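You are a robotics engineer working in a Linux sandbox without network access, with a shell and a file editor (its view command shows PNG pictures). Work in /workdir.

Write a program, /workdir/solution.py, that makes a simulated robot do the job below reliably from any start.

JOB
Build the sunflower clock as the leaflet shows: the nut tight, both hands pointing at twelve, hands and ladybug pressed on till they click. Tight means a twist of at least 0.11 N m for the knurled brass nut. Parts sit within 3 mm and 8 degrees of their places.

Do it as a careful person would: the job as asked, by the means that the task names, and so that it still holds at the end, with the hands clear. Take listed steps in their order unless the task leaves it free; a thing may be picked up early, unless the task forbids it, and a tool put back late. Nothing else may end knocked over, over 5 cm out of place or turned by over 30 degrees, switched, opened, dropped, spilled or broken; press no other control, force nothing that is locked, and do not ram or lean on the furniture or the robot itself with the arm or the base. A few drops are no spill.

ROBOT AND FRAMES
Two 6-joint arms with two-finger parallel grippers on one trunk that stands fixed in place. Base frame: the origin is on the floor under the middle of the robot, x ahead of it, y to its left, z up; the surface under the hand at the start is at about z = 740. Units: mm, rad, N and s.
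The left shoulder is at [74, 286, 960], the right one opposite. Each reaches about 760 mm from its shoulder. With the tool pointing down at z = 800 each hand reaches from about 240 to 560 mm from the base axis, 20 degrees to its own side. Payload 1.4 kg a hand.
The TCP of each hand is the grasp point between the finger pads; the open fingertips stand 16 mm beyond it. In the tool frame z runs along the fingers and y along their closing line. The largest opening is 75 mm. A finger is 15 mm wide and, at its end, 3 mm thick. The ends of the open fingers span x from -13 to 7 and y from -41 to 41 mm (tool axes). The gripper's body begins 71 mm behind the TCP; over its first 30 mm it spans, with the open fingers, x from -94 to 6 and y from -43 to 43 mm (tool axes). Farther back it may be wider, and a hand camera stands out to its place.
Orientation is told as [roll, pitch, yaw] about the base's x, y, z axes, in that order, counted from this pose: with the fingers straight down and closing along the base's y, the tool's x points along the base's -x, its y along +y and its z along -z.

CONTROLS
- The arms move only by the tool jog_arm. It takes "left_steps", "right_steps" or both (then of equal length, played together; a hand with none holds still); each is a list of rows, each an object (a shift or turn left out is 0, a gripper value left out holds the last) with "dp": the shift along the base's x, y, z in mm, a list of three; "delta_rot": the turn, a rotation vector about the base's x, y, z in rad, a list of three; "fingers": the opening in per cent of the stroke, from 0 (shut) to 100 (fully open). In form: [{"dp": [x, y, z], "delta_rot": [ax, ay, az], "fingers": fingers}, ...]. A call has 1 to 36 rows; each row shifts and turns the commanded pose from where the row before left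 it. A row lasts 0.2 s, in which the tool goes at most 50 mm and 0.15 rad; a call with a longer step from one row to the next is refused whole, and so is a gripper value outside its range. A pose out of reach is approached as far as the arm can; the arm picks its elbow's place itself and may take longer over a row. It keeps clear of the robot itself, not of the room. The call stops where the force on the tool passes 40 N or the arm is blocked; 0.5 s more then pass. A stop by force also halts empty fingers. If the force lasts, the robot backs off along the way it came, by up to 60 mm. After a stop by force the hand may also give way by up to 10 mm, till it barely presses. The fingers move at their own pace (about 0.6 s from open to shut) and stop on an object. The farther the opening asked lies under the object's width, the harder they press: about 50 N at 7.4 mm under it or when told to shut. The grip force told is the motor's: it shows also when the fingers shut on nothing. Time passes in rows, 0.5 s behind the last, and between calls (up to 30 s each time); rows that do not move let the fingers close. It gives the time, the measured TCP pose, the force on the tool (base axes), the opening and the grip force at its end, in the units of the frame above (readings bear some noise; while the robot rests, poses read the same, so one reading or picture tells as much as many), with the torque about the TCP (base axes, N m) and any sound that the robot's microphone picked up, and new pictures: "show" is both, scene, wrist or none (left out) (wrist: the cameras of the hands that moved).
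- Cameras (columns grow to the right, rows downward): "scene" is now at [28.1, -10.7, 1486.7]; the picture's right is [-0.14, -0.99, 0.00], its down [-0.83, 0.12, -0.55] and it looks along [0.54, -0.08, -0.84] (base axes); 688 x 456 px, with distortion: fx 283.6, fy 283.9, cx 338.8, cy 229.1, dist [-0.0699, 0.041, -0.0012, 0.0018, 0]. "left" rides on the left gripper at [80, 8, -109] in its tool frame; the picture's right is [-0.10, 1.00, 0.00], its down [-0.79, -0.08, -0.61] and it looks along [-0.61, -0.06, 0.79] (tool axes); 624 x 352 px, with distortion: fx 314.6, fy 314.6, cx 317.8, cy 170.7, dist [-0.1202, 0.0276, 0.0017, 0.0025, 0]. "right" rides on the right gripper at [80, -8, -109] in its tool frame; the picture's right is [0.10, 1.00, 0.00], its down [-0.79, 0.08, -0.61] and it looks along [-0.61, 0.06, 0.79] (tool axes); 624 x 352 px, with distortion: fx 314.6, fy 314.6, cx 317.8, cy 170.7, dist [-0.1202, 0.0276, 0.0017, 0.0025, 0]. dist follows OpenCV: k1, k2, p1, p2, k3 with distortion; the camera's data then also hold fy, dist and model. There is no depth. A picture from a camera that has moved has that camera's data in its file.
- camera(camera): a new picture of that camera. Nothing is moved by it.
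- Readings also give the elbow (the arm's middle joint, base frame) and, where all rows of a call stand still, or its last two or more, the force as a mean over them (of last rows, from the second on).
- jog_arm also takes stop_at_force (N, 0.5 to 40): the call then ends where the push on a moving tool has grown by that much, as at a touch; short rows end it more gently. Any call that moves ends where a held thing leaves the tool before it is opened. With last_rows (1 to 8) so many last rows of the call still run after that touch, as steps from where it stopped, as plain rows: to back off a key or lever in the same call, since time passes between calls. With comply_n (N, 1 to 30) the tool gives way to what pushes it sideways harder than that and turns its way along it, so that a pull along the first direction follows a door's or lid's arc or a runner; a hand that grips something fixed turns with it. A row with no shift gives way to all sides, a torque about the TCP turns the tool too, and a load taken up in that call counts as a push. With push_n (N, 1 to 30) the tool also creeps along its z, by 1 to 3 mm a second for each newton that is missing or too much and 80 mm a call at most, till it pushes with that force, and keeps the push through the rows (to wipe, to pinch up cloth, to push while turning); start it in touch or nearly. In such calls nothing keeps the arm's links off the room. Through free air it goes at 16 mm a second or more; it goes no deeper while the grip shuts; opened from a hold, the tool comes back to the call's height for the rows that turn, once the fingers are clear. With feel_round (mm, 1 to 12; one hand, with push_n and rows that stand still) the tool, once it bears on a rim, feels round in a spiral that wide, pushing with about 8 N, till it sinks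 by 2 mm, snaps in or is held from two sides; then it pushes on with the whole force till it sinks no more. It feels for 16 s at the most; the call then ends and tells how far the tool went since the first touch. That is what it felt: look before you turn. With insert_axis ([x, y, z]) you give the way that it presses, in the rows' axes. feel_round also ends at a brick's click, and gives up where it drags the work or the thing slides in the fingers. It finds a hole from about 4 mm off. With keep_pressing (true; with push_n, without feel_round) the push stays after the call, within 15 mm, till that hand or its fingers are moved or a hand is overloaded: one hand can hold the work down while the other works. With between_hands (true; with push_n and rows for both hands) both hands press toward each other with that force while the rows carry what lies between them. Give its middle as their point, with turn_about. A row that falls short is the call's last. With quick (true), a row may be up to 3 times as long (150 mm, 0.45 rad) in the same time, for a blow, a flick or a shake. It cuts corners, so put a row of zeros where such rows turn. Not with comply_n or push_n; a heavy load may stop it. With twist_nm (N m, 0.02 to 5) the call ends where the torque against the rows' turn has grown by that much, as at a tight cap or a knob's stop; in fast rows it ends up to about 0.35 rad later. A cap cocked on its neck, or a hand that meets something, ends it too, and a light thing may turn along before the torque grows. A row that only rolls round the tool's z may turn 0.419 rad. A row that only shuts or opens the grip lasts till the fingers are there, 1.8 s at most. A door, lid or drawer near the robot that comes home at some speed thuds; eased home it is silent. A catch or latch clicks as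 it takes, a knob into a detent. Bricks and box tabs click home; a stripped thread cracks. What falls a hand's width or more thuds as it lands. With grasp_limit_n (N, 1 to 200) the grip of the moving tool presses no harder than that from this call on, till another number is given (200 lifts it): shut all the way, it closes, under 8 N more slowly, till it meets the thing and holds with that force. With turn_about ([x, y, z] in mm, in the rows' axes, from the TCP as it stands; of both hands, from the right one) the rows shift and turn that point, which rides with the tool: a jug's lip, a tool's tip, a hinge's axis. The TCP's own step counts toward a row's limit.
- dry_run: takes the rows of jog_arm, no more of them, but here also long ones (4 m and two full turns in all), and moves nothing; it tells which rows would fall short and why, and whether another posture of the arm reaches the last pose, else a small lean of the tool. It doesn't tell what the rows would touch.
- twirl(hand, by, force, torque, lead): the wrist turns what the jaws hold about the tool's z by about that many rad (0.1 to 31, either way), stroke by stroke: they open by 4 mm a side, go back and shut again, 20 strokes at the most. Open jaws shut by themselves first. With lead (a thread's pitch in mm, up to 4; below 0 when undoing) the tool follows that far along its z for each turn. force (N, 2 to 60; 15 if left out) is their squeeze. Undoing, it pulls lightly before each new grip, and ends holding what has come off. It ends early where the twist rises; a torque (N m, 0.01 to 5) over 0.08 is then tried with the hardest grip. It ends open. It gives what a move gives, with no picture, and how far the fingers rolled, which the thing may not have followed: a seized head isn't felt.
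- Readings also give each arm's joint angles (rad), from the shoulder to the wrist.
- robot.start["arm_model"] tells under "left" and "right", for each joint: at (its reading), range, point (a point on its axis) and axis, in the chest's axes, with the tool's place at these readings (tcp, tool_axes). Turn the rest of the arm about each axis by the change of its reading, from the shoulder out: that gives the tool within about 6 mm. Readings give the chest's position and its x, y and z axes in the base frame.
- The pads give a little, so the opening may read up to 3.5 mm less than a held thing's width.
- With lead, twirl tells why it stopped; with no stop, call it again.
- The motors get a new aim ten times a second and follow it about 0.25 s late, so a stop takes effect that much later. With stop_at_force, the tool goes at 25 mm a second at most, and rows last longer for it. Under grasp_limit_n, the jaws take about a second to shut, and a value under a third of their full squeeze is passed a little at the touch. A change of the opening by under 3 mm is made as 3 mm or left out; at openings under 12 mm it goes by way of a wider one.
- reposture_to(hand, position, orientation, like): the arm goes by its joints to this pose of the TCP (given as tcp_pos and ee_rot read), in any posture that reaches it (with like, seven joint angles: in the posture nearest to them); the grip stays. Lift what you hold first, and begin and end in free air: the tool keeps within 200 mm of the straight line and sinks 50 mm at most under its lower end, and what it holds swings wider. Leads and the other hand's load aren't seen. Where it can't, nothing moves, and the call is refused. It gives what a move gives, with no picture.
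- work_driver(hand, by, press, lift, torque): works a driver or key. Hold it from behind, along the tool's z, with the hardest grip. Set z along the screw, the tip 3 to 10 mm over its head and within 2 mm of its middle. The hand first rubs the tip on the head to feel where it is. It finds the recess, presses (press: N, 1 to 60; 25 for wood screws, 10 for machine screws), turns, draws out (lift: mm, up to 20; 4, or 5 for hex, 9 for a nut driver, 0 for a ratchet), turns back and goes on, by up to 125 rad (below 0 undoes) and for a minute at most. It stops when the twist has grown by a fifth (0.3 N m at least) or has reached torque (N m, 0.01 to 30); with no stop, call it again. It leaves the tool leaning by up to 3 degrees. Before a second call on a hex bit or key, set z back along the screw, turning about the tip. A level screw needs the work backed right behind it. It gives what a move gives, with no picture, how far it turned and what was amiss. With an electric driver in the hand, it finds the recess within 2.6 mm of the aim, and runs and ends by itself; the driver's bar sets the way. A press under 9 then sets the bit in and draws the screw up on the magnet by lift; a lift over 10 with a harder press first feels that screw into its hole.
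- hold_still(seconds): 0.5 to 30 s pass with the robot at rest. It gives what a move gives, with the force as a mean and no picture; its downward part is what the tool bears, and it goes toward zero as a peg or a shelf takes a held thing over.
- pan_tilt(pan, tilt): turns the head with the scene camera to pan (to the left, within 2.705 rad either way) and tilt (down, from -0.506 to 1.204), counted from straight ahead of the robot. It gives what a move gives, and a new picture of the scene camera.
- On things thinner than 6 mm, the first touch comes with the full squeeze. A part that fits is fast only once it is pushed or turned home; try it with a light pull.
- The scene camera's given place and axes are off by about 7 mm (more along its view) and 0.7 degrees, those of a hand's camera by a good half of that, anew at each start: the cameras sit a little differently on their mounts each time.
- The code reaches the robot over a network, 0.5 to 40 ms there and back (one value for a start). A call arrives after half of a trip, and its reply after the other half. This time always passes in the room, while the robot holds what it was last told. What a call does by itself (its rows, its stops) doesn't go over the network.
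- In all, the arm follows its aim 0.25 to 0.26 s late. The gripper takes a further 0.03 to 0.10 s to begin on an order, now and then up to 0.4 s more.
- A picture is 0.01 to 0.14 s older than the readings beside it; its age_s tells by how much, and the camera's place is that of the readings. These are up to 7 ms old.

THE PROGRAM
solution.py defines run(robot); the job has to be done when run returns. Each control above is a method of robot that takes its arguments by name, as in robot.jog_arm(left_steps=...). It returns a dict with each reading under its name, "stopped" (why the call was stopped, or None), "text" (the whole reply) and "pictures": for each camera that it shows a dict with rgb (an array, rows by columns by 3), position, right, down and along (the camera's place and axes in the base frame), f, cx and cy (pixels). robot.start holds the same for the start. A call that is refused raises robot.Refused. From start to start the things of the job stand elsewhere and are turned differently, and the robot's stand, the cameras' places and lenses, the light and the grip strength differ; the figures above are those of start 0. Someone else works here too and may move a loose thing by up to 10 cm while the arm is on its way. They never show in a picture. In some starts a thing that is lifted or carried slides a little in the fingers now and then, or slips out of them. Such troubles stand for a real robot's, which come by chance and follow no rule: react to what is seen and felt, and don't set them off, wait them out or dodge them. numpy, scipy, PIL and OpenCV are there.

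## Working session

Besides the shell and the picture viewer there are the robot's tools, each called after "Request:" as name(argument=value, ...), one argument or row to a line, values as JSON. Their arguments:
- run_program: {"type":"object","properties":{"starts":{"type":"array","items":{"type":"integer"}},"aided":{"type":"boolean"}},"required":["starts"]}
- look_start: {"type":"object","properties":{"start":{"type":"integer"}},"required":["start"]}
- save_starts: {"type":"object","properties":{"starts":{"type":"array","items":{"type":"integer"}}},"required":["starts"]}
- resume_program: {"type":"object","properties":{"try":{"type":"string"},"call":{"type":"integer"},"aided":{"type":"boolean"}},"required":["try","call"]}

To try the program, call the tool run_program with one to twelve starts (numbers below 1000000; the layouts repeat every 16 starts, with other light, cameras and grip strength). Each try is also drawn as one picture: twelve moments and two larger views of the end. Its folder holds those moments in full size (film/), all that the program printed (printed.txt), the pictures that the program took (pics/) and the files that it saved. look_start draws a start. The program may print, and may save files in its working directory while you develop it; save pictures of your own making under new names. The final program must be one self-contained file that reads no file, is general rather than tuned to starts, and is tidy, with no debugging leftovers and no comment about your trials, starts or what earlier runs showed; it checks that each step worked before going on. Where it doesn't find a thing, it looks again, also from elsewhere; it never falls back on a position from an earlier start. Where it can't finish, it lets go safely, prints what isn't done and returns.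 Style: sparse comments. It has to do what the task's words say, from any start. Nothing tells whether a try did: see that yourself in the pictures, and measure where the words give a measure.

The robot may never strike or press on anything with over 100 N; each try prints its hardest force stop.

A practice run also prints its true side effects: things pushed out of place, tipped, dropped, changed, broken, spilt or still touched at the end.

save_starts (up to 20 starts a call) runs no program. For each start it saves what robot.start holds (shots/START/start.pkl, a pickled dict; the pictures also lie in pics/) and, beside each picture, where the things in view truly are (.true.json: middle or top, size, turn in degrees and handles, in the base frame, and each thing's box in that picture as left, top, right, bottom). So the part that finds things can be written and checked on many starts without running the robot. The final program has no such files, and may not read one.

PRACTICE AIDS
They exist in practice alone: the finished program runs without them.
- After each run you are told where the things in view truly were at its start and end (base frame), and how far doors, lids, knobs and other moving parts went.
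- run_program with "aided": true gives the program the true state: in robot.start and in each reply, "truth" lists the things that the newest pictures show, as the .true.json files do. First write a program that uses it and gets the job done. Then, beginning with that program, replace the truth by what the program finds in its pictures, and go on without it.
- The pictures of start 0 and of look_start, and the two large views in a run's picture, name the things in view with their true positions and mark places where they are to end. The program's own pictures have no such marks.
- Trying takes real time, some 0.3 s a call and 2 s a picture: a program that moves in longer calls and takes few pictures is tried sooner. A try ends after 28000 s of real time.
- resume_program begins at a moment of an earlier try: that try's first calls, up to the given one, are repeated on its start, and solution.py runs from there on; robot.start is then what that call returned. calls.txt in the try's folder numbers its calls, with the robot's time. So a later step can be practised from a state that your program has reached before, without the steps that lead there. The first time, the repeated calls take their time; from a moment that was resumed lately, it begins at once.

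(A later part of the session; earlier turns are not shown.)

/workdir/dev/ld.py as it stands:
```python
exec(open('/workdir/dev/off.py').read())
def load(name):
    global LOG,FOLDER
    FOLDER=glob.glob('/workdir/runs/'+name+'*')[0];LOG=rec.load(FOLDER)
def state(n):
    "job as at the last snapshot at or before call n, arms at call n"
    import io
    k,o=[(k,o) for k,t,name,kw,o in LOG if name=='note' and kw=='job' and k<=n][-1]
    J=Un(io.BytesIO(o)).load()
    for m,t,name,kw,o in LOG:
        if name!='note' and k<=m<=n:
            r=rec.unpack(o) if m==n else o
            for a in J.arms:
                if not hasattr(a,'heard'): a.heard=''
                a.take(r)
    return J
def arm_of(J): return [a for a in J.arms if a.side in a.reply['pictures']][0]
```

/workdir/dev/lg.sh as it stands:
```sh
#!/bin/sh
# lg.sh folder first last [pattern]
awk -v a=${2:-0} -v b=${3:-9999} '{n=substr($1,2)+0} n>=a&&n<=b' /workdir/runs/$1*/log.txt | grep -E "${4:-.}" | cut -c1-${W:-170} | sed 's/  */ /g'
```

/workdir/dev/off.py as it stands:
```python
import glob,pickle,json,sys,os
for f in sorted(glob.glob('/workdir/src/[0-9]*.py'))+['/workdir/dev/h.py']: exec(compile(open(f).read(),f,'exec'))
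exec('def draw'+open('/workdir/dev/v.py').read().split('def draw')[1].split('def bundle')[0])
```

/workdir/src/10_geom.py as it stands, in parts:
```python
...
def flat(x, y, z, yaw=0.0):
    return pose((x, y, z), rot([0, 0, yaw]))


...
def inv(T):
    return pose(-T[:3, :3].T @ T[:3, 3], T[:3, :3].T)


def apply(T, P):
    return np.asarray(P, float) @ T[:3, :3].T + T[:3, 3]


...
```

View /workdir/runs/031_start24/film.png

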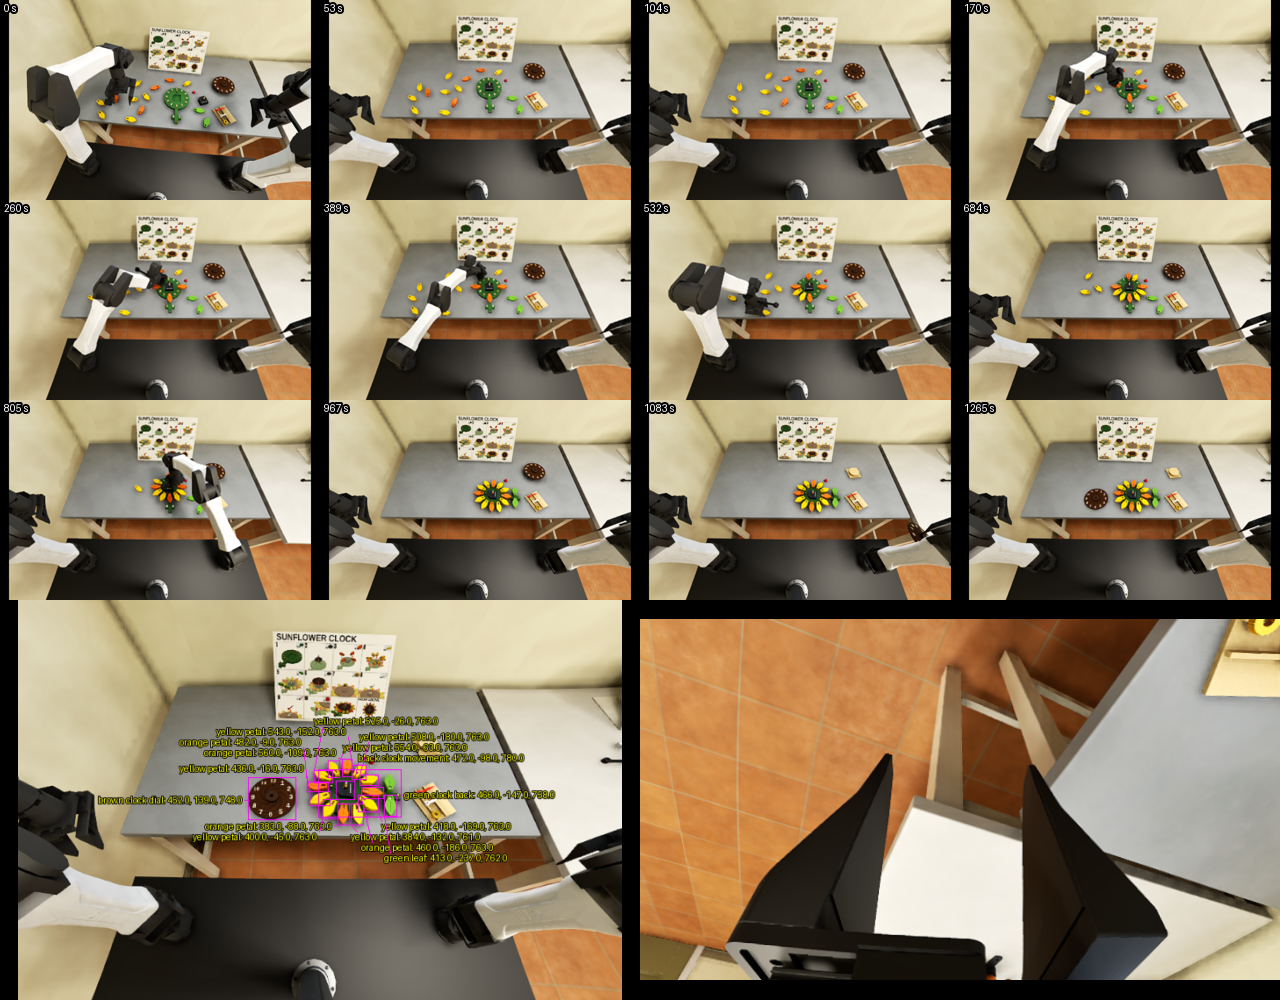

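```bash
cd /workdir && cat dev/rec.py dev/calls.py dev/pk.py; cat > dev/tr.py <<'E'
# truth of things relative to the clock, whenever it changes: tr.py RUN [regex]
exec(open('/workdir/dev/ld.py').read());import re
load(sys.argv[1]);last={}
for n,t,name,kw,o in LOG:
    if name=='note' or not isinstance(o,dict) or not o.get('truth'): continue
    th=o['truth'];b=[x for x in th if 'back' in x['name']]
    if b: C=flat(b[0]['centre'][0],b[0]['centre'][1],740,math.radians(b[0]['yaw'])+math.pi/2)@flat(48.5,0,0);cy=b[0]['yaw']+90
    for x in th:
        if len(sys.argv)>2 and not re.search(sys.argv[2],x['name']): continue
        p=apply(inv(C),x['centre'])
        if np.hypot(*p[:2])<110 and 'petal' in x['name']:
            a=math.degrees(math.atan2(p[1],p[0]));h=round(a/30)%12;key=h;v=np.array([np.hypot(*p[:2]),(a-30*h+180)%360-180,p[2],(x['yaw']-cy-30*h+180)%360-180])
            if key not in last or np.abs(v-last[key]).max()>2.5 or abs(v[2]-last[key][2])>1.5: print(n,x['name'],'seat',(12-h)%12,v);last[key]=v
E
python dev/tr.py 031_start24 | tail -40
```

```text
import pickle,time,cv2,numpy as np
class Rec:
    def __init__(s,r):
        s._r=r;s.start=r.start;s.Refused=r.Refused;s.f=open('log.pkl','wb');s.tag='';s.n=0;s.extra=None;s.save('start',{},r.start)
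    def save(s,name,kw,o):
        o=dict(o);o['pictures']={k:{**p,'rgb':cv2.imencode('.png',p['rgb'],[16,1])[1]} for k,p in o.get('pictures',{}).items()}
        pickle.dump((s.n,s.tag,name,kw,o),s.f);s.f.flush()
    def note(s,what,x): pickle.dump((s.n,s.tag,'note',what,x),s.f)
    def __getattr__(s,name):
        fn=getattr(s._r,name)
        def call(**kw):
            o=fn(**kw);s.n+=1;s.save(name,kw,o);return o
        return call
def load(path):
    out=[]
    with open(path+'/log.pkl','rb') as f:
        while 1:
            try: out.append(pickle.load(f))
            except EOFError: return out
def unpack(o):
    return {**o,'pictures':{k:{**p,'rgb':cv2.imdecode(p['rgb'],1)} for k,p in o['pictures'].items()}}
# calls.py folder a b
exec(open('/workdir/dev/ld.py').read())
load(sys.argv[1]);a,b=map(int,sys.argv[2:4])
for n,t,name,kw,o in LOG:
    if name!='note' and a<=n<=b:
        s='left' if 'left_steps' in kw else 'right';rows=kw.get(s+'_steps',[])
        print(n,s[0],len(rows),np.sum([r.get('dp',[0,0,0]) for r in rows],0),o[s+'_tcp_pos'],o[s+'_ee_rot'],'F',o[s+'_contact_force'],'w',o[s+'_width'],o.get('heard',''),str(o.get('stopped') or '')[:90],'P'*len(o['pictures']))
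# pk.py folder calls [cols] [scale] [gamma]
import sys,glob;sys.path.insert(0,'/workdir/dev');import rec,cv2,numpy as np
d=glob.glob('/workdir/runs/'+sys.argv[1]+'*')[0];L=rec.load(d)
spec=sys.argv[2];cols=int(sys.argv[3]) if len(sys.argv)>3 else 3;sc=float(sys.argv[4]) if len(sys.argv)>4 else 1;g=float(sys.argv[5]) if len(sys.argv)>5 else 1
want=set()
for s in spec.split(','):
    a=list(map(int,s.split(':')));want|=set(range(a[0],a[1]+1,*a[2:])) if len(a)>1 else {a[0]}
ims=[]
for n,tag,name,kw,o in L:
    if name=='note' or n not in want: continue
    for k,p in rec.unpack(o)['pictures'].items():
        im=(255*(p['rgb'][:,:,::-1]/255.)**g).astype(np.uint8)
        if k!='scene': im=cv2.rotate(im,1)
        im=cv2.resize(im,None,fx=sc,fy=sc,interpolation=cv2.INTER_CUBIC if sc>1 else cv2.INTER_AREA)
        cv2.putText(im,'%d %s'%(n,k[0]),(4,16),0,.55,(0,255,255),2);ims.append(im)
h=max(i.shape[0] for i in ims);w=max(i.shape[1] for i in ims)
ims=[cv2.copyMakeBorder(i,0,h-i.shape[0],0,w-i.shape[1],0) for i in ims]
while len(ims)%cols: ims.append(np.zeros_like(ims[0]))
cv2.imwrite('/workdir/view/s.png',np.vstack([np.hstack(ims[k:k+cols]) for k in range(0,len(ims),cols)]))
288 yellow petal seat 5 [88.8  0.5 33.   1. ]
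289 yellow petal seat 5 [88.8  0.5 24.   1. ]
298 yellow petal seat 1 [88.8 -0.5 52.   0. ]
299 yellow petal seat 1 [91.7  1.3 47.   0. ]
301 yellow petal seat 1 [89.1  0.4 28.   0. ]
302 yellow petal seat 1 [88.3  0.1 24.   0. ]
341 yellow petal seat 10 [88.4  0.5 65.   1. ]
342 yellow petal seat 10 [89.7  3.1 35.   1. ]
344 yellow petal seat 10 [90.3 -0.3 36.   1. ]
349 yellow petal seat 10 [88.6 -0.4 29.   0. ]
350 yellow petal seat 10 [88.6 -0.4 24.   0. ]
369 yellow petal seat 2 [81.1 -1.9 52.   1. ]
370 yellow petal seat 2 [91.5 -0.5 40.   0. ]
371 yellow petal seat 2 [91.4 -1.9 34.   0. ]
373 yellow petal seat 2 [91. -1. 32.  1.]
375 yellow petal seat 2 [90.2 -0.7 28.   1. ]
376 yellow petal seat 2 [89.6 -2.7 36.   1. ]
377 yellow petal seat 2 [89.7 -1.2 43.   1. ]
379 yellow petal seat 2 [90.9  1.3 44.   1. ]
380 yellow petal seat 2 [90.2 -0.7 42.   1. ]
382 yellow petal seat 2 [90.1 -2.1 34.   1. ]
386 yellow petal seat 2 [91.9 -1.3 38.   0. ]
388 yellow petal seat 2 [91. -1. 41. -1.]
391 yellow petal seat 2 [91.4  1.8 42.   0. ]
392 yellow petal seat 2 [90.7 -0.1 31.  -1. ]
394 yellow petal seat 2 [90.2 -0.7 23.   0. ]
398 orange petal seat 3 [88.8 -1.3 23.  -3. ]
414 yellow petal seat 11 [87.3 -6.5 59.  -1. ]
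415 yellow petal seat 11 [89.9  0.6 40.   0. ]
416 yellow petal seat 11 [92.4 -0.3 41.  -1. ]
419 yellow petal seat 11 [90.7  0.3 33.  -1. ]
423 yellow petal seat 11 [91.8  1.4 38.  -1. ]
424 yellow petal seat 11 [90.6 -1.1 36.   0. ]
425 yellow petal seat 11 [89.7 -0.8 33.   0. ]
426 yellow petal seat 11 [89.2 -1.3 25.   0. ]
426 yellow petal seat 1 [90.8  0.1 23.   1. ]
430 yellow petal seat 11 [88.8 -0.5 23.   0. ]
466 yellow petal seat 8 [92.2 -1.4 21.  -1. ]
467 yellow petal seat 8 [ 93.9  -2.3  21.  -12. ]
467 orange petal seat 6 [87.9 -0.8 23.  -4. ]
```

```bash
cd /workdir && dev/lg.sh 031_start24 90 97; python dev/calls.py 031_start24 90 97;  dev/lg.sh 031_start24 231 235; python dev/calls.py 031_start24 231 236; dev/lg.sh 031_start24 307 312; python dev/calls.py 031_start24 307 313; dev/lg.sh 031_start24 462 493
```

```text
[90] clock 0.66 348 [ 0.6 -0.5 0.4 0. 0.1 0.1]
[90] seated 0.91 54 [-0.4 -0.1 0.7 0.1 0.8 -0.3]
[90] PLAN orange petal [684.9 -35.4] None seat [68. 0.] via None
[90] DRAW left [-57.2 28.7 0. ] -5.00 -0.46
[91] orange petal 0.99 0.40 89 [-1.4 1.4 -0.6 -0.2 0.1 -1. ]
[93] purchase 0.0 [ 2.7 -0.4 4.5]
[94] drawn [-60.2 29.1 -8.4] [-57.2 28.7 0. ] [2.5, -2.3, -2.6]
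[97] orange petal 0.08 0.00 7 [-0.1 -3.6 0.7 0. 0. 2.7]
[97] orange petal 0.09 0.26 19 [ 47.3 0.5 0.5 0.1 0. 167.8]
[97] orange petal 0.29 0.23 22 [ 0.5 1.7 -0.5 0. -0. -5.1]
[97] TROUBLE the orange petal isn't where it was
90 l 4 [ 3.4 -1.1 52.6] [541.1, 2.6, 829.5] [0.089, -0.578, -1.663] F [0.8, 0.4, -1.3] w 49.5   P
91 l 22 [114.2   2.9 -31.1] [658.9, 1.2, 821.2] [-1.086, -0.024, 1.061] F [0.4, -0.2, 0.7] w 6.6   P
92 l 4 [ 50.  -50.1 -21.5] [716.6, -46.5, 824.5] [-1.164, -0.024, 1.059] F [-0.9, 0.5, 2.2] w 6.6   
93 l 10 [ -5.5   1.1 -29.7] [710.7, -45.5, 785.5] [-1.11, -0.028, 1.056] F [1.9, 0.3, 1.1] w 6.6   
94 l 8 [-53.   35.   16.3] [649.9, -11.2, 771.5] [-1.066, -0.016, 1.063] F [2.5, -2.3, -2.6] w 6.6   
95 l 2 [ -4.4  -0.4 -17.4] [660.0, -16.9, 790.2] [-1.135, -0.019, 1.065] F [0.8, -1.4, 2.1] w 6.5   
96 l 2 [10.7 -5.9 41.2] [656.1, -15.9, 793.6] [-1.112, -0.017, 1.063] F [2.1, -0.3, -1.2] w 6.6   
97 l 5 [-39.   32.1  23.6] [614.8, 15.6, 812.5] [-1.079, -0.011, 1.063] F [2.2, -0.9, -0.9] w 6.6   P
[231] clock 0.72 399 [-0.1 -1.4 1.8 -0.1 0.1 -0.1]
[231] seated 0.72 56 [ 0. -0.7 0. 0.4 1.2 -1.1]
[231] PLAN yellow petal [356.4 225.3] ('left', 0.0, 3.14) seat [-58.9 -34. ] via [420.6 61.6]
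[232] yellow petal 0.14 0.23 21 [ 43. 0.2 -0. 0. -0. 162. ]
[232] yellow petal 0.14 0.05 12 [ 3.6 -7. -0.2 0. -0. 10.1]
[232] yellow petal 1.00 0.32 92 [ 0.1 1.1 -2.9 -0.1 -0. -7.9]
[233] yellow petal 0.98 80 [ 1.8 0.3 0.7 -0. -0. 0.1]
[235] TROUBLE the fingers don't get down to their place
231 l 4 [-0.6  0.6 56.5] [481.9, -12.9, 828.4] [0.017, -0.265, -1.101] F [0.9, -1.2, -0.7] w 41.0   P
232 l 22 [-102.2  216.9    3.2] [380.3, 199.8, 842.4] [-0.063, 0.011, 1.388] F [0.7, -1.0, -0.1] w 49.0   P
233 l 5 [-31.6 -12.2 -70.5] [351.3, 190.1, 777.6] [-0.054, 0.021, 1.393] F [-0.5, 0.6, 0.8] w 49.0   P
234 l 3 [ -2.7  -5.  -18.9] [350.4, 185.8, 760.8] [-0.07, 0.026, 1.389] F [-0.7, 1.2, 7.7] w 48.8   
235 l 2 [ 3.4 -0.5  9.8] [350.1, 185.9, 762.5] [-0.097, 0.025, 1.388] F [3.3, 0.1, -1.4] w 49.0   
236 l 2 [ 5.4  0.1 -1. ] [353.4, 184.9, 763.7] [-0.105, 0.023, 1.387] F [-0.5, 0.5, 0.4] w 49.0   
[307] clock 0.50 198 [ 0.2 0.6 0.6 -0. -0.1 -0.1]
[307] seated 0.99 88 [-0.8 2.3 2. 0.4 6. -0.4]
[307] PLAN yellow petal [475.6 200.6] ('left', -0.5, -1.57) seat [34. 58.9] via None
[309] yellow petal 0.93 0.56 82 [-3.3 -2.5 -2.6 -0.1 -0. 13.9]
[309] yellow petal 0.90 0.39 80 [ 4.3 -6. -0.6 0.1 0. 9.5]
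[310] yellow petal 0.97 87 [-0.4 0.1 -0.8 -0.1 0.1 -0.2]
[312] TROUBLE the fingers don't get down to their place
307 r 4 [ 4.3 -0.1 53.9] [609.7, -121.4, 819.3] [-0.014, -0.628, 1.033] F [-0.3, -0.8, -1.4] w 75.0   P
308 r 23 [-477.  -411.7  130.9] [137.4, -533.8, 963.0] [-0.026, -0.033, -1.249] F [1.2, -0.3, 0.0] w 75.0   
309 l 14 [ 276.2 -293.3 -122.7] [469.9, 213.3, 839.9] [0.012, -0.602, -0.319] F [0.1, 0.3, 1.5] w 75.0   P
310 l 5 [ 37.8  -5.2 -36.4] [501.3, 207.9, 799.1] [-0.012, -0.621, -0.143] F [-1.0, 0.6, 0.8] w 75.0   P
311 l 4 [-15.3   6.8 -37.9] [491.9, 212.0, 767.8] [-0.016, -0.588, -0.138] F [-0.9, 0.5, 3.3] w 75.0   
312 l 2 [15.2 -1.4 14.4] [502.9, 210.8, 777.0] [-0.016, -0.604, -0.136] F [-2.8, 0.0, 1.1] w 75.0   
313 l 2 [-2.5 -0.5 -1.6] [503.1, 210.8, 777.0] [-0.016, -0.606, -0.136] F [-0.8, 0.5, 0.0] w 75.0   
[462] clock 0.59 256 [ 0.6 0.1 1. 0.2 -0.1 -0.1]
[462] seated 0.79 67 [ 0.3 0.3 0. -0.2 6.9 -0.2]
[462] PLAN dial [ 655.8 -410.2] ('right', -0.63, 0.0) seat [0. 0.] via [ 550. -300.]
[462] SLIDE [-60.2 -19.7 -1.3 -0.3 0.9 85.9]
[463] clock 0.54 521 [ 0.1 1.1 -3. -0.7 0.5 -0.2]
[464] clock 0.45 381 [-0.3 -0.2 0.2 0.1 0.1 0. ]
[470] clock 0.35 323 [-0.9 1. 2.5 0.9 0.5 -1.5]
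[470] TROUBLE the clock isn't where it was
[475] survey [] [('nut', array([ 371., -375.])), ('hou', array([ 409., -353.])), ('min', array([ 446., -332.])), ('dia', array([ 660., -406.])), ('lad', array([ 586., -19
[475] PLAN dial [ 659.8 -406.2] ('right', -0.63, 0.0) seat [0. 0.] via None
[476] dial lead 0.24
[476] dial 1.00 124 [ 8.8 -11.7 0.1 -0.1 -0.3 9.4]
[477] dial lead 0.25
[477] dial 1.00 115 [ 0.4 0.5 -0. 0.1 0.2 0.3]
[478] miss [ 0.3 -0.3 0.3 0. 0.1 0.2]
[479] dial lead 0.22
[479] dial 0.96 101 [ 0.5 -0. 0.2 0.1 -0.3 -0.1]
[480] clock 0.75 21 [-0.4 0.1 -2.5 0.1 -0.1 -1. ]
[480] TROUBLE the clock isn't where it was
[484] survey [] [('nut', array([ 371., -375.])), ('hou', array([ 409., -353.])), ('min', array([ 446., -332.])), ('lad', array([ 586., -198.]))]
[485] dial lead 0.22
[485] dial 0.90 97 [-0. -0.1 0. 0. 0.1 0. ]
[488] dial lead 0.25
[488] dial 1.00 124 [ 0.6 1.5 5.3 0.5 -0.6 -0.3]
[488] PLAN dial [449.8 142.4] ('right', -0.5, 0.52) seat [0. 0.] via None
[489] dial lead 0.26
[489] dial 1.00 130 [ 0.2 -1. -0.5 0.2 0.2 0. ]
[490] dial lead 0.28
[490] dial 0.99 119 [-0.5 0.3 -1.2 -0.1 0.2 0.1]
[491] miss [-1.3 -1.9 -1.2 -0.3 0.3 0.2]
[492] dial lead 0.30
[492] dial 0.92 104 [ 0. 0. -0.2 -0. 0.1 -0.1]
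[493] clock 0.61 14 [-0.1 2.6 -2.2 0.2 0.1 -2.6]
[493] TROUBLE the clock isn't where it was
```

```bash
cd /workdir && python dev/pk.py 031_start24 91,97,233,310,463,464,470,480,493 3 0.8; python dev/calls.py 031_start24 463 470
```

```text
463 r 27 [145.8 -63.4  25.7] [533.2, -88.9, 853.7] [0.044, -0.005, -1.569] F [-0.8, -0.8, 0.1] w 67.5   P
464 r 5 [ -2.8  15.7 -59.9] [533.8, -74.9, 798.2] [0.042, -0.012, -1.565] F [-0.7, -0.4, 1.4] w 67.5   P
465 r 4 [ -1.8   4.  -22.6] [532.7, -73.1, 774.1] [0.035, -0.009, -1.571] F [-2.0, -1.3, 1.2] w 67.5   
466 r 1 [0 0 0] [532.4, -73.0, 773.6] [0.03, -0.01, -1.571] F [-2.9, -1.7, 1.0] w 55.1   
467 r 26 [-55.3 -21.2   7.6] [472.9, -91.9, 773.3] [-0.011, -0.037, -0.096] F [0.8, 0.4, 0.9] w 55.1   
468 r 2 [-0.7  1.  -0.5] [472.2, -91.8, 773.5] [-0.012, -0.035, -0.103] F [0.0, 0.3, -0.7] w 55.1   
469 r 1 [0 0 0] [472.3, -92.1, 773.5] [-0.011, -0.035, -0.099] F [-1.0, 0.4, -0.8] w 63.1   
470 r 4 [ 1.4  0.6 47.7] [471.3, -93.0, 812.9] [-0.016, -0.03, -0.102] F [-0.9, -0.4, -0.9] w 63.1   P
```

View /workdir/view/s.png

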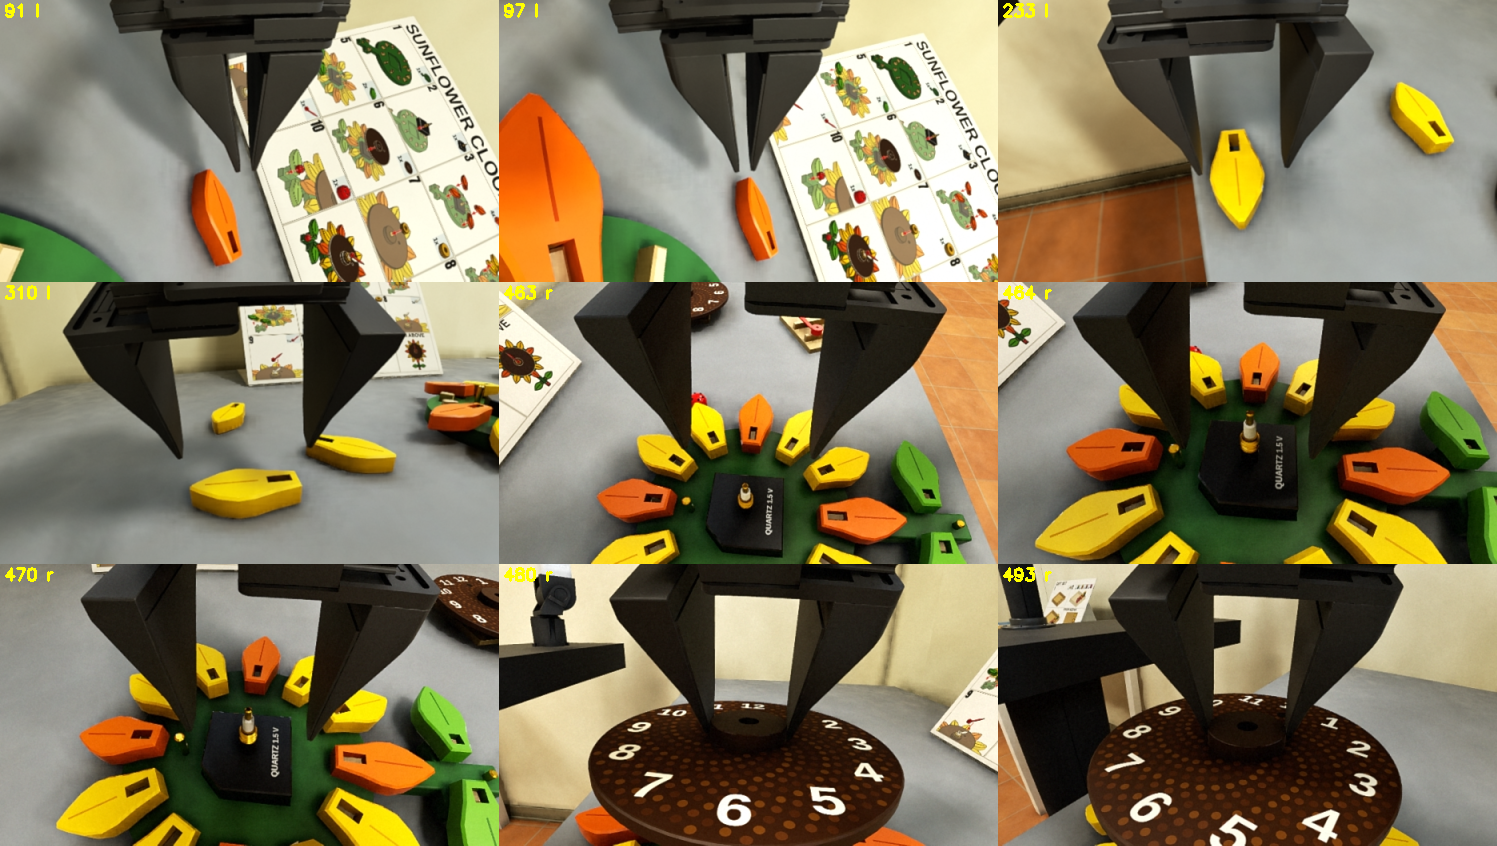

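```bash
cd /workdir && cat > dev/t29.py <<'E'
exec(open('/workdir/dev/ld.py').read())
load('031_start24')
for n,t,name,kw,o in LOG:
    if name!='note' and n in (231,293,443,462,463,464,465,466,467,470,475,560) and o.get('truth'):
        print(n,[(x['centre'],x['yaw'],x['size']) for x in o['truth'] if 'petal' in x['name'] and (abs(x['centre'][0]-(490 if n<467 else 384))<12 and abs(x['centre'][1]-(0 if n<467 else -132))<30)],[(x['centre'],x['yaw']) for x in o['truth'] if 'back' in x['name']])
    if name!='note' and n==462: print(o['truth'][2])
E
python dev/t29.py; python - <<'E'
import cv2,glob,numpy as np
f=sorted(glob.glob('/workdir/runs/031_start24/film/*'));print(f)
E
python dev/pk.py 031_start24 463,464,470 2 1.3
```

```text
231 [([489.0, 0.0, 763.0], 119.0, [66.0, 33.0, 15.0])] [([485.0, -79.0, 758.0], -90.0)]
293 [([489.0, 0.0, 763.0], 119.0, [66.0, 33.0, 15.0])] [([485.0, -79.0, 758.0], -90.0)]
443 [([487.0, 0.0, 763.0], 120.0, [66.0, 33.0, 15.0])] [([484.0, -79.0, 758.0], -89.0)]
462 [([487.0, 0.0, 763.0], 120.0, [66.0, 33.0, 15.0])] [([484.0, -79.0, 758.0], -89.0)]
{'name': 'orange petal', 'centre': [532.0, 11.0, 763.0], 'size': [66.0, 33.0, 15.0], 'yaw': 91.0, 'tilt': 3, 'foot_top_z': [754.0, 773.0]}
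463 [([487.0, 0.0, 763.0], 120.0, [66.0, 33.0, 15.0])] [([484.0, -79.0, 758.0], -89.0)]
464 [([487.0, 0.0, 763.0], 120.0, [66.0, 33.0, 15.0])] [([484.0, -79.0, 758.0], -89.0)]
465 [([487.0, 0.0, 763.0], 120.0, [66.0, 33.0, 15.0])] [([484.0, -79.0, 758.0], -89.0)]
466 [([486.0, 2.0, 761.0], 120.0, [66.0, 33.0, 15.0])] [([483.0, -79.0, 758.0], -89.0)]
467 [([384.0, -132.0, 761.0], -169.0, [66.0, 33.0, 15.0])] [([466.0, -147.0, 758.0], -7.0)]
470 [([384.0, -132.0, 761.0], -169.0, [66.0, 33.0, 15.0])] [([466.0, -147.0, 758.0], -7.0)]
475 [([384.0, -132.0, 761.0], -169.0, [66.0, 33.0, 15.0])] [([466.0, -147.0, 758.0], -7.0)]
560 [([384.0, -132.0, 761.0], -169.0, [66.0, 33.0, 15.0])] [([466.0, -147.0, 758.0], -7.0)]
['/workdir/runs/031_start24/film/00_0s.png', '/workdir/runs/031_start24/film/01_53s.png', '/workdir/runs/031_start24/film/02_104s.png', '/workdir/runs/031_start24/film/03_170s.png', '/workdir/runs/031_start24/film/04_260s.png', '/workdir/runs/031_start24/film/05_389s.png', '/workdir/runs/031_start24/film/06_532s.png', '/workdir/runs/031_start24/film/07_684s.png', '/workdir/runs/031_start24/film/08_805s.png', '/workdir/runs/031_start24/film/09_967s.png', '/workdir/runs/031_start24/film/10_1083s.png', '/workdir/runs/031_start24/film/11_1265s.png']
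```

View /workdir/view/s.png

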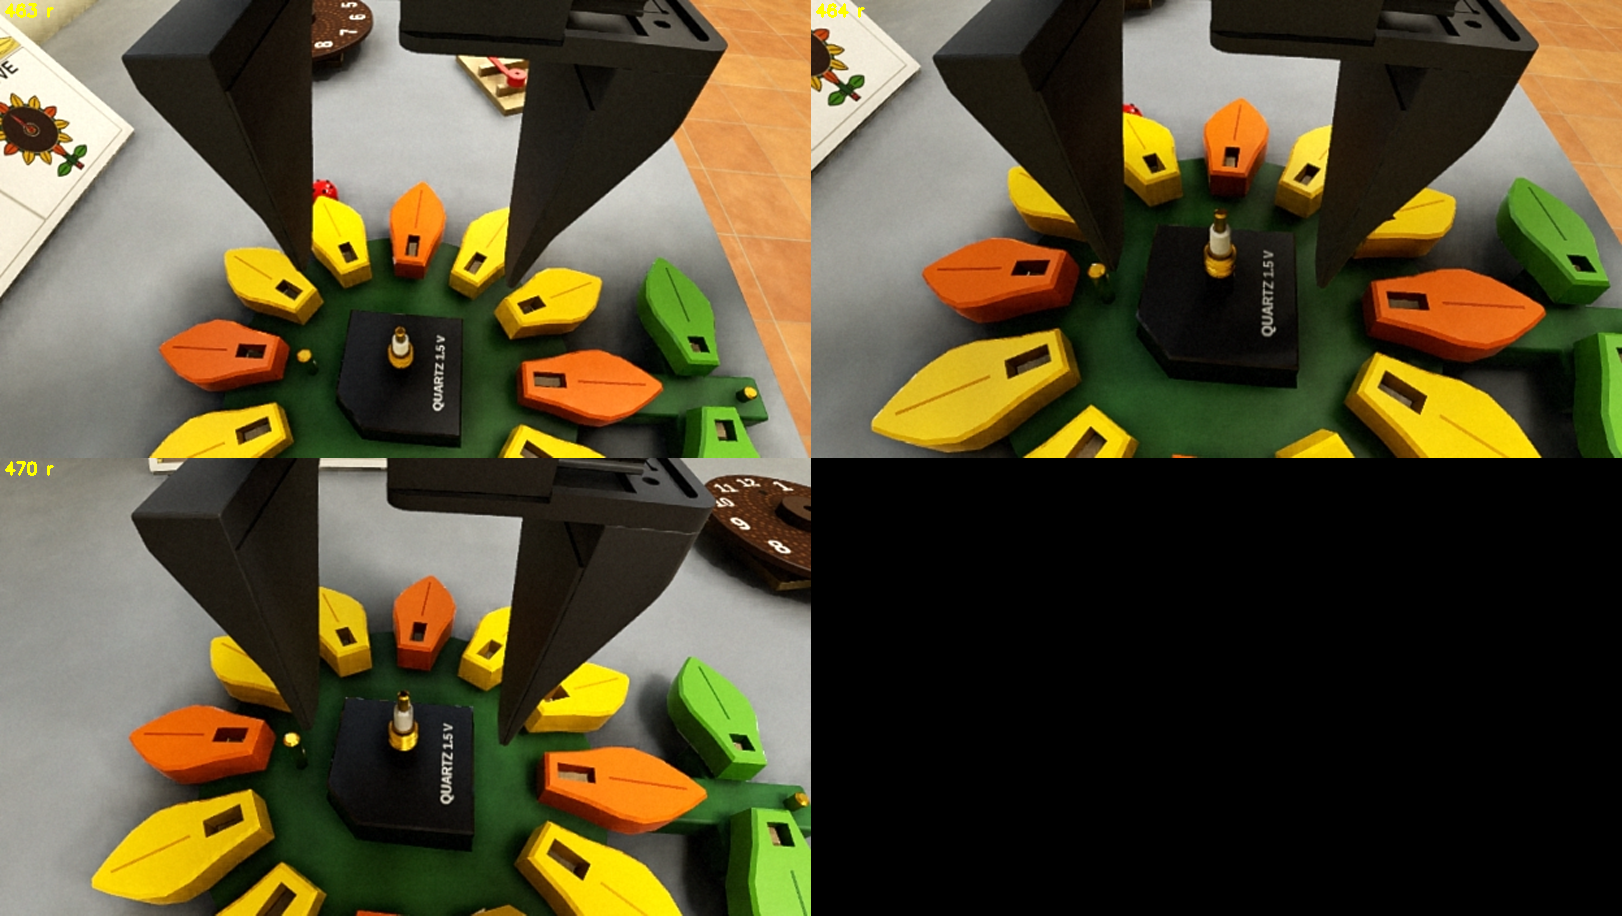

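```bash
cd /workdir && cat > dev/tr.py <<'E'
# truth of seated petals and leaves relative to the clock, whenever it changes: tr.py RUN
exec(open('/workdir/dev/ld.py').read());import re
load(sys.argv[1]);last={};hist={};C=None
for n,t,name,kw,o in LOG:
    if name=='note' or not isinstance(o,dict) or not o.get('truth'): continue
    th=o['truth'];b=[x for x in th if 'back' in x['name']]
    if b: C=flat(b[0]['centre'][0],b[0]['centre'][1],740,math.radians(b[0]['yaw'])+math.pi/2)@flat(48.5,0,0);cy=b[0]['yaw']+90
    else: continue
    for x in th:
        p=apply(inv(C),x['centre'])
        if np.hypot(*p[:2])<110 and 'petal' in x['name'] and p[2]<24.5:
            a=math.degrees(math.atan2(p[1],p[0]));h=round(a/30)%12;key=(12-h)%12;v=np.array([x.get('tilt',0),p[2],(x['yaw']-cy-30*h+180)%360-180])
        elif 'leaf' in x['name'] and abs(p[0]+145)<10 and abs(p[1])<50 and p[2]<24.5:
            key=20+(p[1]>0);v=np.array([x.get('tilt',0),p[2],(x['yaw']-cy-90*np.sign(p[1])+180)%360-180])
        else: continue
        if key not in last or (np.abs(v-last[key])>[1.5,1.5,2.5]).any(): hist.setdefault(key,[]).append('%d:%.0f/%.0f/%.0f'%(n,*v));last[key]=v
for k in sorted(hist): print(k,' '.join(hist[k]),'END %.0f/%.0f/%.0f'%tuple(last[k]))
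E
python dev/tr.py 031_start24; ls runs | tail -12; for r in 026 027 028; do python dev/tr.py $r; done
```

```text
0 185:0/24/0 188:8/23/0 350:10/23/0 END 10/23/0
1 302:1/24/0 306:7/23/0 467:10/23/1 END 10/23/1
2 394:3/23/0 398:7/23/0 467:9/23/-1 END 9/23/-1
3 69:0/23/0 72:2/23/0 398:3/23/-3 467:5/23/-3 END 5/23/-3
4 264:1/24/1 304:3/23/1 459:5/23/0 467:8/23/-1 END 8/23/-1
5 289:1/24/1 292:13/23/0 END 13/23/0
6 55:0/24/0 467:0/23/-4 END 0/23/-4
7 211:1/23/0 214:3/23/0 429:5/23/0 467:8/23/0 END 8/23/0
8 230:18/23/-1 466:26/21/-1 467:26/21/-12 END 26/21/-12
9 86:2/24/0 467:8/23/1 END 8/23/1
10 350:2/24/0 374:4/23/0 467:8/23/2 END 8/23/2
11 427:3/24/0 467:9/23/1 END 9/23/1
21 458:1/24/0 461:7/22/0 END 7/22/0
023_start4
024_start4
025_start4
026_start4
027_start4
028_start4
029_start10
029_start9
030_start33
030_start42
031_start24
031_start31
0 0:8/23/0 332:1/23/0 END 1/23/0
1 0:1/23/0 END 1/23/0
2 0:3/23/0 333:0/23/0 END 0/23/0
3 0:3/23/0 333:0/23/0 400:2/23/0 401:0/23/0 END 0/23/0
4 0:8/23/0 332:3/23/0 333:0/23/0 389:2/23/0 390:0/23/0 400:2/23/0 401:0/23/0 END 0/23/0
5 0:10/23/0 332:3/23/0 333:0/23/0 389:2/23/0 390:0/23/0 400:2/23/0 401:0/23/0 END 0/23/0
6 0:0/23/0 END 0/23/0
7 0:4/23/0 332:2/23/0 333:0/23/0 400:2/23/0 401:0/23/0 END 0/23/0
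8 0:5/23/0 332:2/23/0 333:0/23/0 400:2/23/0 401:0/23/0 END 0/23/0
9 0:8/23/0 332:1/23/0 END 1/23/0
10 0:2/23/3 332:0/23/3 END 0/23/3
11 0:5/23/0 332:0/23/0 END 0/23/0
20 0:7/22/0 END 7/22/0
21 322:7/22/0 END 7/22/0
```

```bash
cd /workdir && cat > dev/t29.py <<'E'
exec(open('/workdir/dev/ld.py').read())
load(sys.argv[1]);a,b,x0,y0=map(int,sys.argv[2:6])
for n,t,name,kw,o in LOG:
    if name!='note' and a<=n<=b:
        s='left' if 'left_steps' in kw else 'right';rows=kw.get(s+'_steps',[])
        print(n,len(rows),np.sum([r.get('dp',[0,0,0]) for r in rows],0),o[s+'_tcp_pos'],'F',o[s+'_contact_force'],o[s+'_width'],[(x['centre'],x['yaw'],x.get('tilt'),x.get('foot_top_z')) for x in o.get('truth',[]) if 'petal' in x['name'] and math.hypot(x['centre'][0]-x0,x['centre'][1]-y0)<15])
E
python dev/t29.py 031_start24 220 231 489 0; dev/lg.sh 031_start24 216 231; python dev/t29.py 031_start24 284 293 489 -156;python dev/pk.py 031_start24 222,231,293 3 0.9
```

```text
220 2 [0 0 0] [539.2, 401.4, 762.9] F [2.1, 1.2, 0.6] 31.1 []
221 14 [ -59.2 -423.3   47.7] [480.7, -23.2, 820.9] F [-2.5, 2.6, 0.3] 31.1 [([480.0, -4.0, 803.0], 120.0, 1, [795.0, 811.0])]
222 3 [ 12.4   5.9 -17.7] [490.3, -17.2, 802.6] F [-2.4, 1.7, -0.4] 31.1 [([488.0, 1.0, 785.0], 120.0, 1, [777.0, 793.0])]
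223 1 [-0.7 -2.3  5.4] [489.7, -18.8, 797.9] F [4.3, -3.2, -0.7] 31.1 [([488.0, 1.0, 779.0], 120.0, 1, [771.0, 787.0])]
224 1 [ -8.    4.4 -19.5] [486.9, -16.6, 792.9] F [0.6, -1.3, 1.3] 31.1 [([486.0, 3.0, 775.0], 120.0, 2, [767.0, 784.0])]
225 1 [-3.4  2.6 -5.6] [487.0, -16.9, 791.9] F [3.5, -2.4, 3.9] 31.1 [([486.0, 3.0, 775.0], 120.0, 1, [767.0, 783.0])]
226 2 [ -4.8   3.1 -11.2] [486.0, -16.8, 788.6] F [2.2, -1.8, 5.2] 31.1 [([485.0, 3.0, 773.0], 120.0, 3, [763.0, 782.0])]
227 3 [ 0.  -0.6 -6.1] [486.1, -16.7, 786.1] F [-0.9, -0.4, 5.8] 31.1 [([485.0, 3.0, 771.0], 120.0, 6, [760.0, 782.0])]
228 2 [-2.5  1.9 -5.7] [485.8, -17.3, 783.1] F [-4.3, 3.0, 5.9] 30.9 [([485.0, 3.0, 769.0], 120.0, 11, [755.0, 782.0])]
229 2 [10.6 -8.3 28.6] [485.6, -16.6, 785.5] F [-1.9, 1.3, -1.0] 30.9 [([485.0, 4.0, 769.0], 120.0, 11, [755.0, 782.0])]
230 1 [0 0 0] [484.4, -16.1, 785.9] F [-1.7, 0.9, -0.6] 41.0 [([489.0, 0.0, 763.0], 119.0, 18, [745.0, 780.0])]
231 4 [-0.6  0.6 56.5] [481.9, -12.9, 828.4] F [0.9, -1.2, -0.7] 41.0 [([489.0, 0.0, 763.0], 119.0, 18, [745.0, 780.0])]
[216] yellow petal 0.90 0.34 75 [ 6.6 -3.1 -3.9 -0.1 -0.1 -3.6]
[217] yellow petal 1.00 71 [ 1. 0.7 -1. -0. 0.1 -0.1]
[219] miss [ 4.2 0.6 -0.6 -0.1 -0.4 0. ]
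[220] yellow petal 0.96 57 [-1.7 -0.1 0.5 0.1 0.9 0.6]
[221] clock 0.67 391 [ 1.4 2.5 -1.2 0.2 -0.1 0.3]
[221] yellow petal 0.86 47 [ 0.6 -0.2 0.9 -0. 1. 0.3]
[221] over [-0.5 9. 37.4 0.4 0.5 -0.6]
[222] clock 0.63 329 [-1.3 -1.3 -0.3 0.1 -0.1 -0.3]
[222] yellow petal 0.97 58 [ 0.3 0.1 0.6 0. 0.6 -0.4]
[222] hover [-0.6 -0.8 19.2 0.2 0.4 -0.1]
[224] aimed [ 2.4 1.1 9.5 0.6 -0.3 -0. ]
[227] landed None [2.1 1.2 8.6] [ 3.1 1.4 2.7 0.7 -0.5 0.1] [-0.9, -0.4, 5.8] 
[231] clock 0.72 399 [-0.1 -1.4 1.8 -0.1 0.1 -0.1]
[231] seated 0.72 56 [ 0. -0.7 0. 0.4 1.2 -1.1]
[231] PLAN yellow petal [356.4 225.3] ('left', 0.0, 3.14) seat [-58.9 -34. ] via [420.6 61.6]
284 3 [ -3.1   0.5 -23.7] [458.3, -121.6, 793.9] F [-0.4, 0.4, 0.8] 31.5 [([489.0, -156.0, 763.0], -119.0, 2, [755.0, 772.0])]
285 1 [2.8 4.1 7. ] [458.8, -120.2, 793.9] F [1.9, 1.7, -1.6] 31.5 [([489.0, -156.0, 763.0], -119.0, 2, [755.0, 772.0])]
286 1 [-1.2  0.1  0.3] [457.9, -119.5, 794.0] F [2.0, 0.9, 0.1] 31.5 [([489.0, -156.0, 763.0], -119.0, 2, [755.0, 772.0])]
287 1 [ -4.7  -2.6 -16.2] [454.6, -121.0, 784.7] F [-0.9, 1.2, 0.5] 31.5 [([489.0, -156.0, 763.0], -119.0, 2, [755.0, 772.0])]
288 1 [ 0.2  0.2 -3.2] [455.0, -120.9, 782.2] F [0.3, 0.0, -0.4] 31.5 [([489.0, -156.0, 763.0], -119.0, 2, [755.0, 772.0])]
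289 3 [ -1.2  -0.5 -14.3] [454.9, -120.0, 772.8] F [1.0, 0.7, 5.3] 31.5 [([489.0, -156.0, 763.0], -119.0, 2, [755.0, 772.0])]
290 2 [ 0.5  1.3 -4.6] [455.1, -120.1, 772.6] F [1.5, 0.7, 5.7] 31.5 [([489.0, -156.0, 763.0], -119.0, 2, [755.0, 772.0])]
291 2 [ 3.9  1.4 16.8] [455.5, -120.3, 774.5] F [-2.2, -1.2, 0.7] 31.5 [([489.0, -156.0, 763.0], -119.0, 2, [755.0, 772.0])]
292 1 [0 0 0] [455.7, -119.2, 774.5] F [-0.5, 0.9, 0.8] 41.5 [([489.0, -156.0, 763.0], -119.0, 2, [755.0, 772.0])]
293 4 [ 2.4  1.7 48.6] [455.3, -119.2, 814.0] F [-0.1, -0.7, -0.2] 41.5 [([489.0, -156.0, 763.0], -119.0, 2, [755.0, 772.0])]
```

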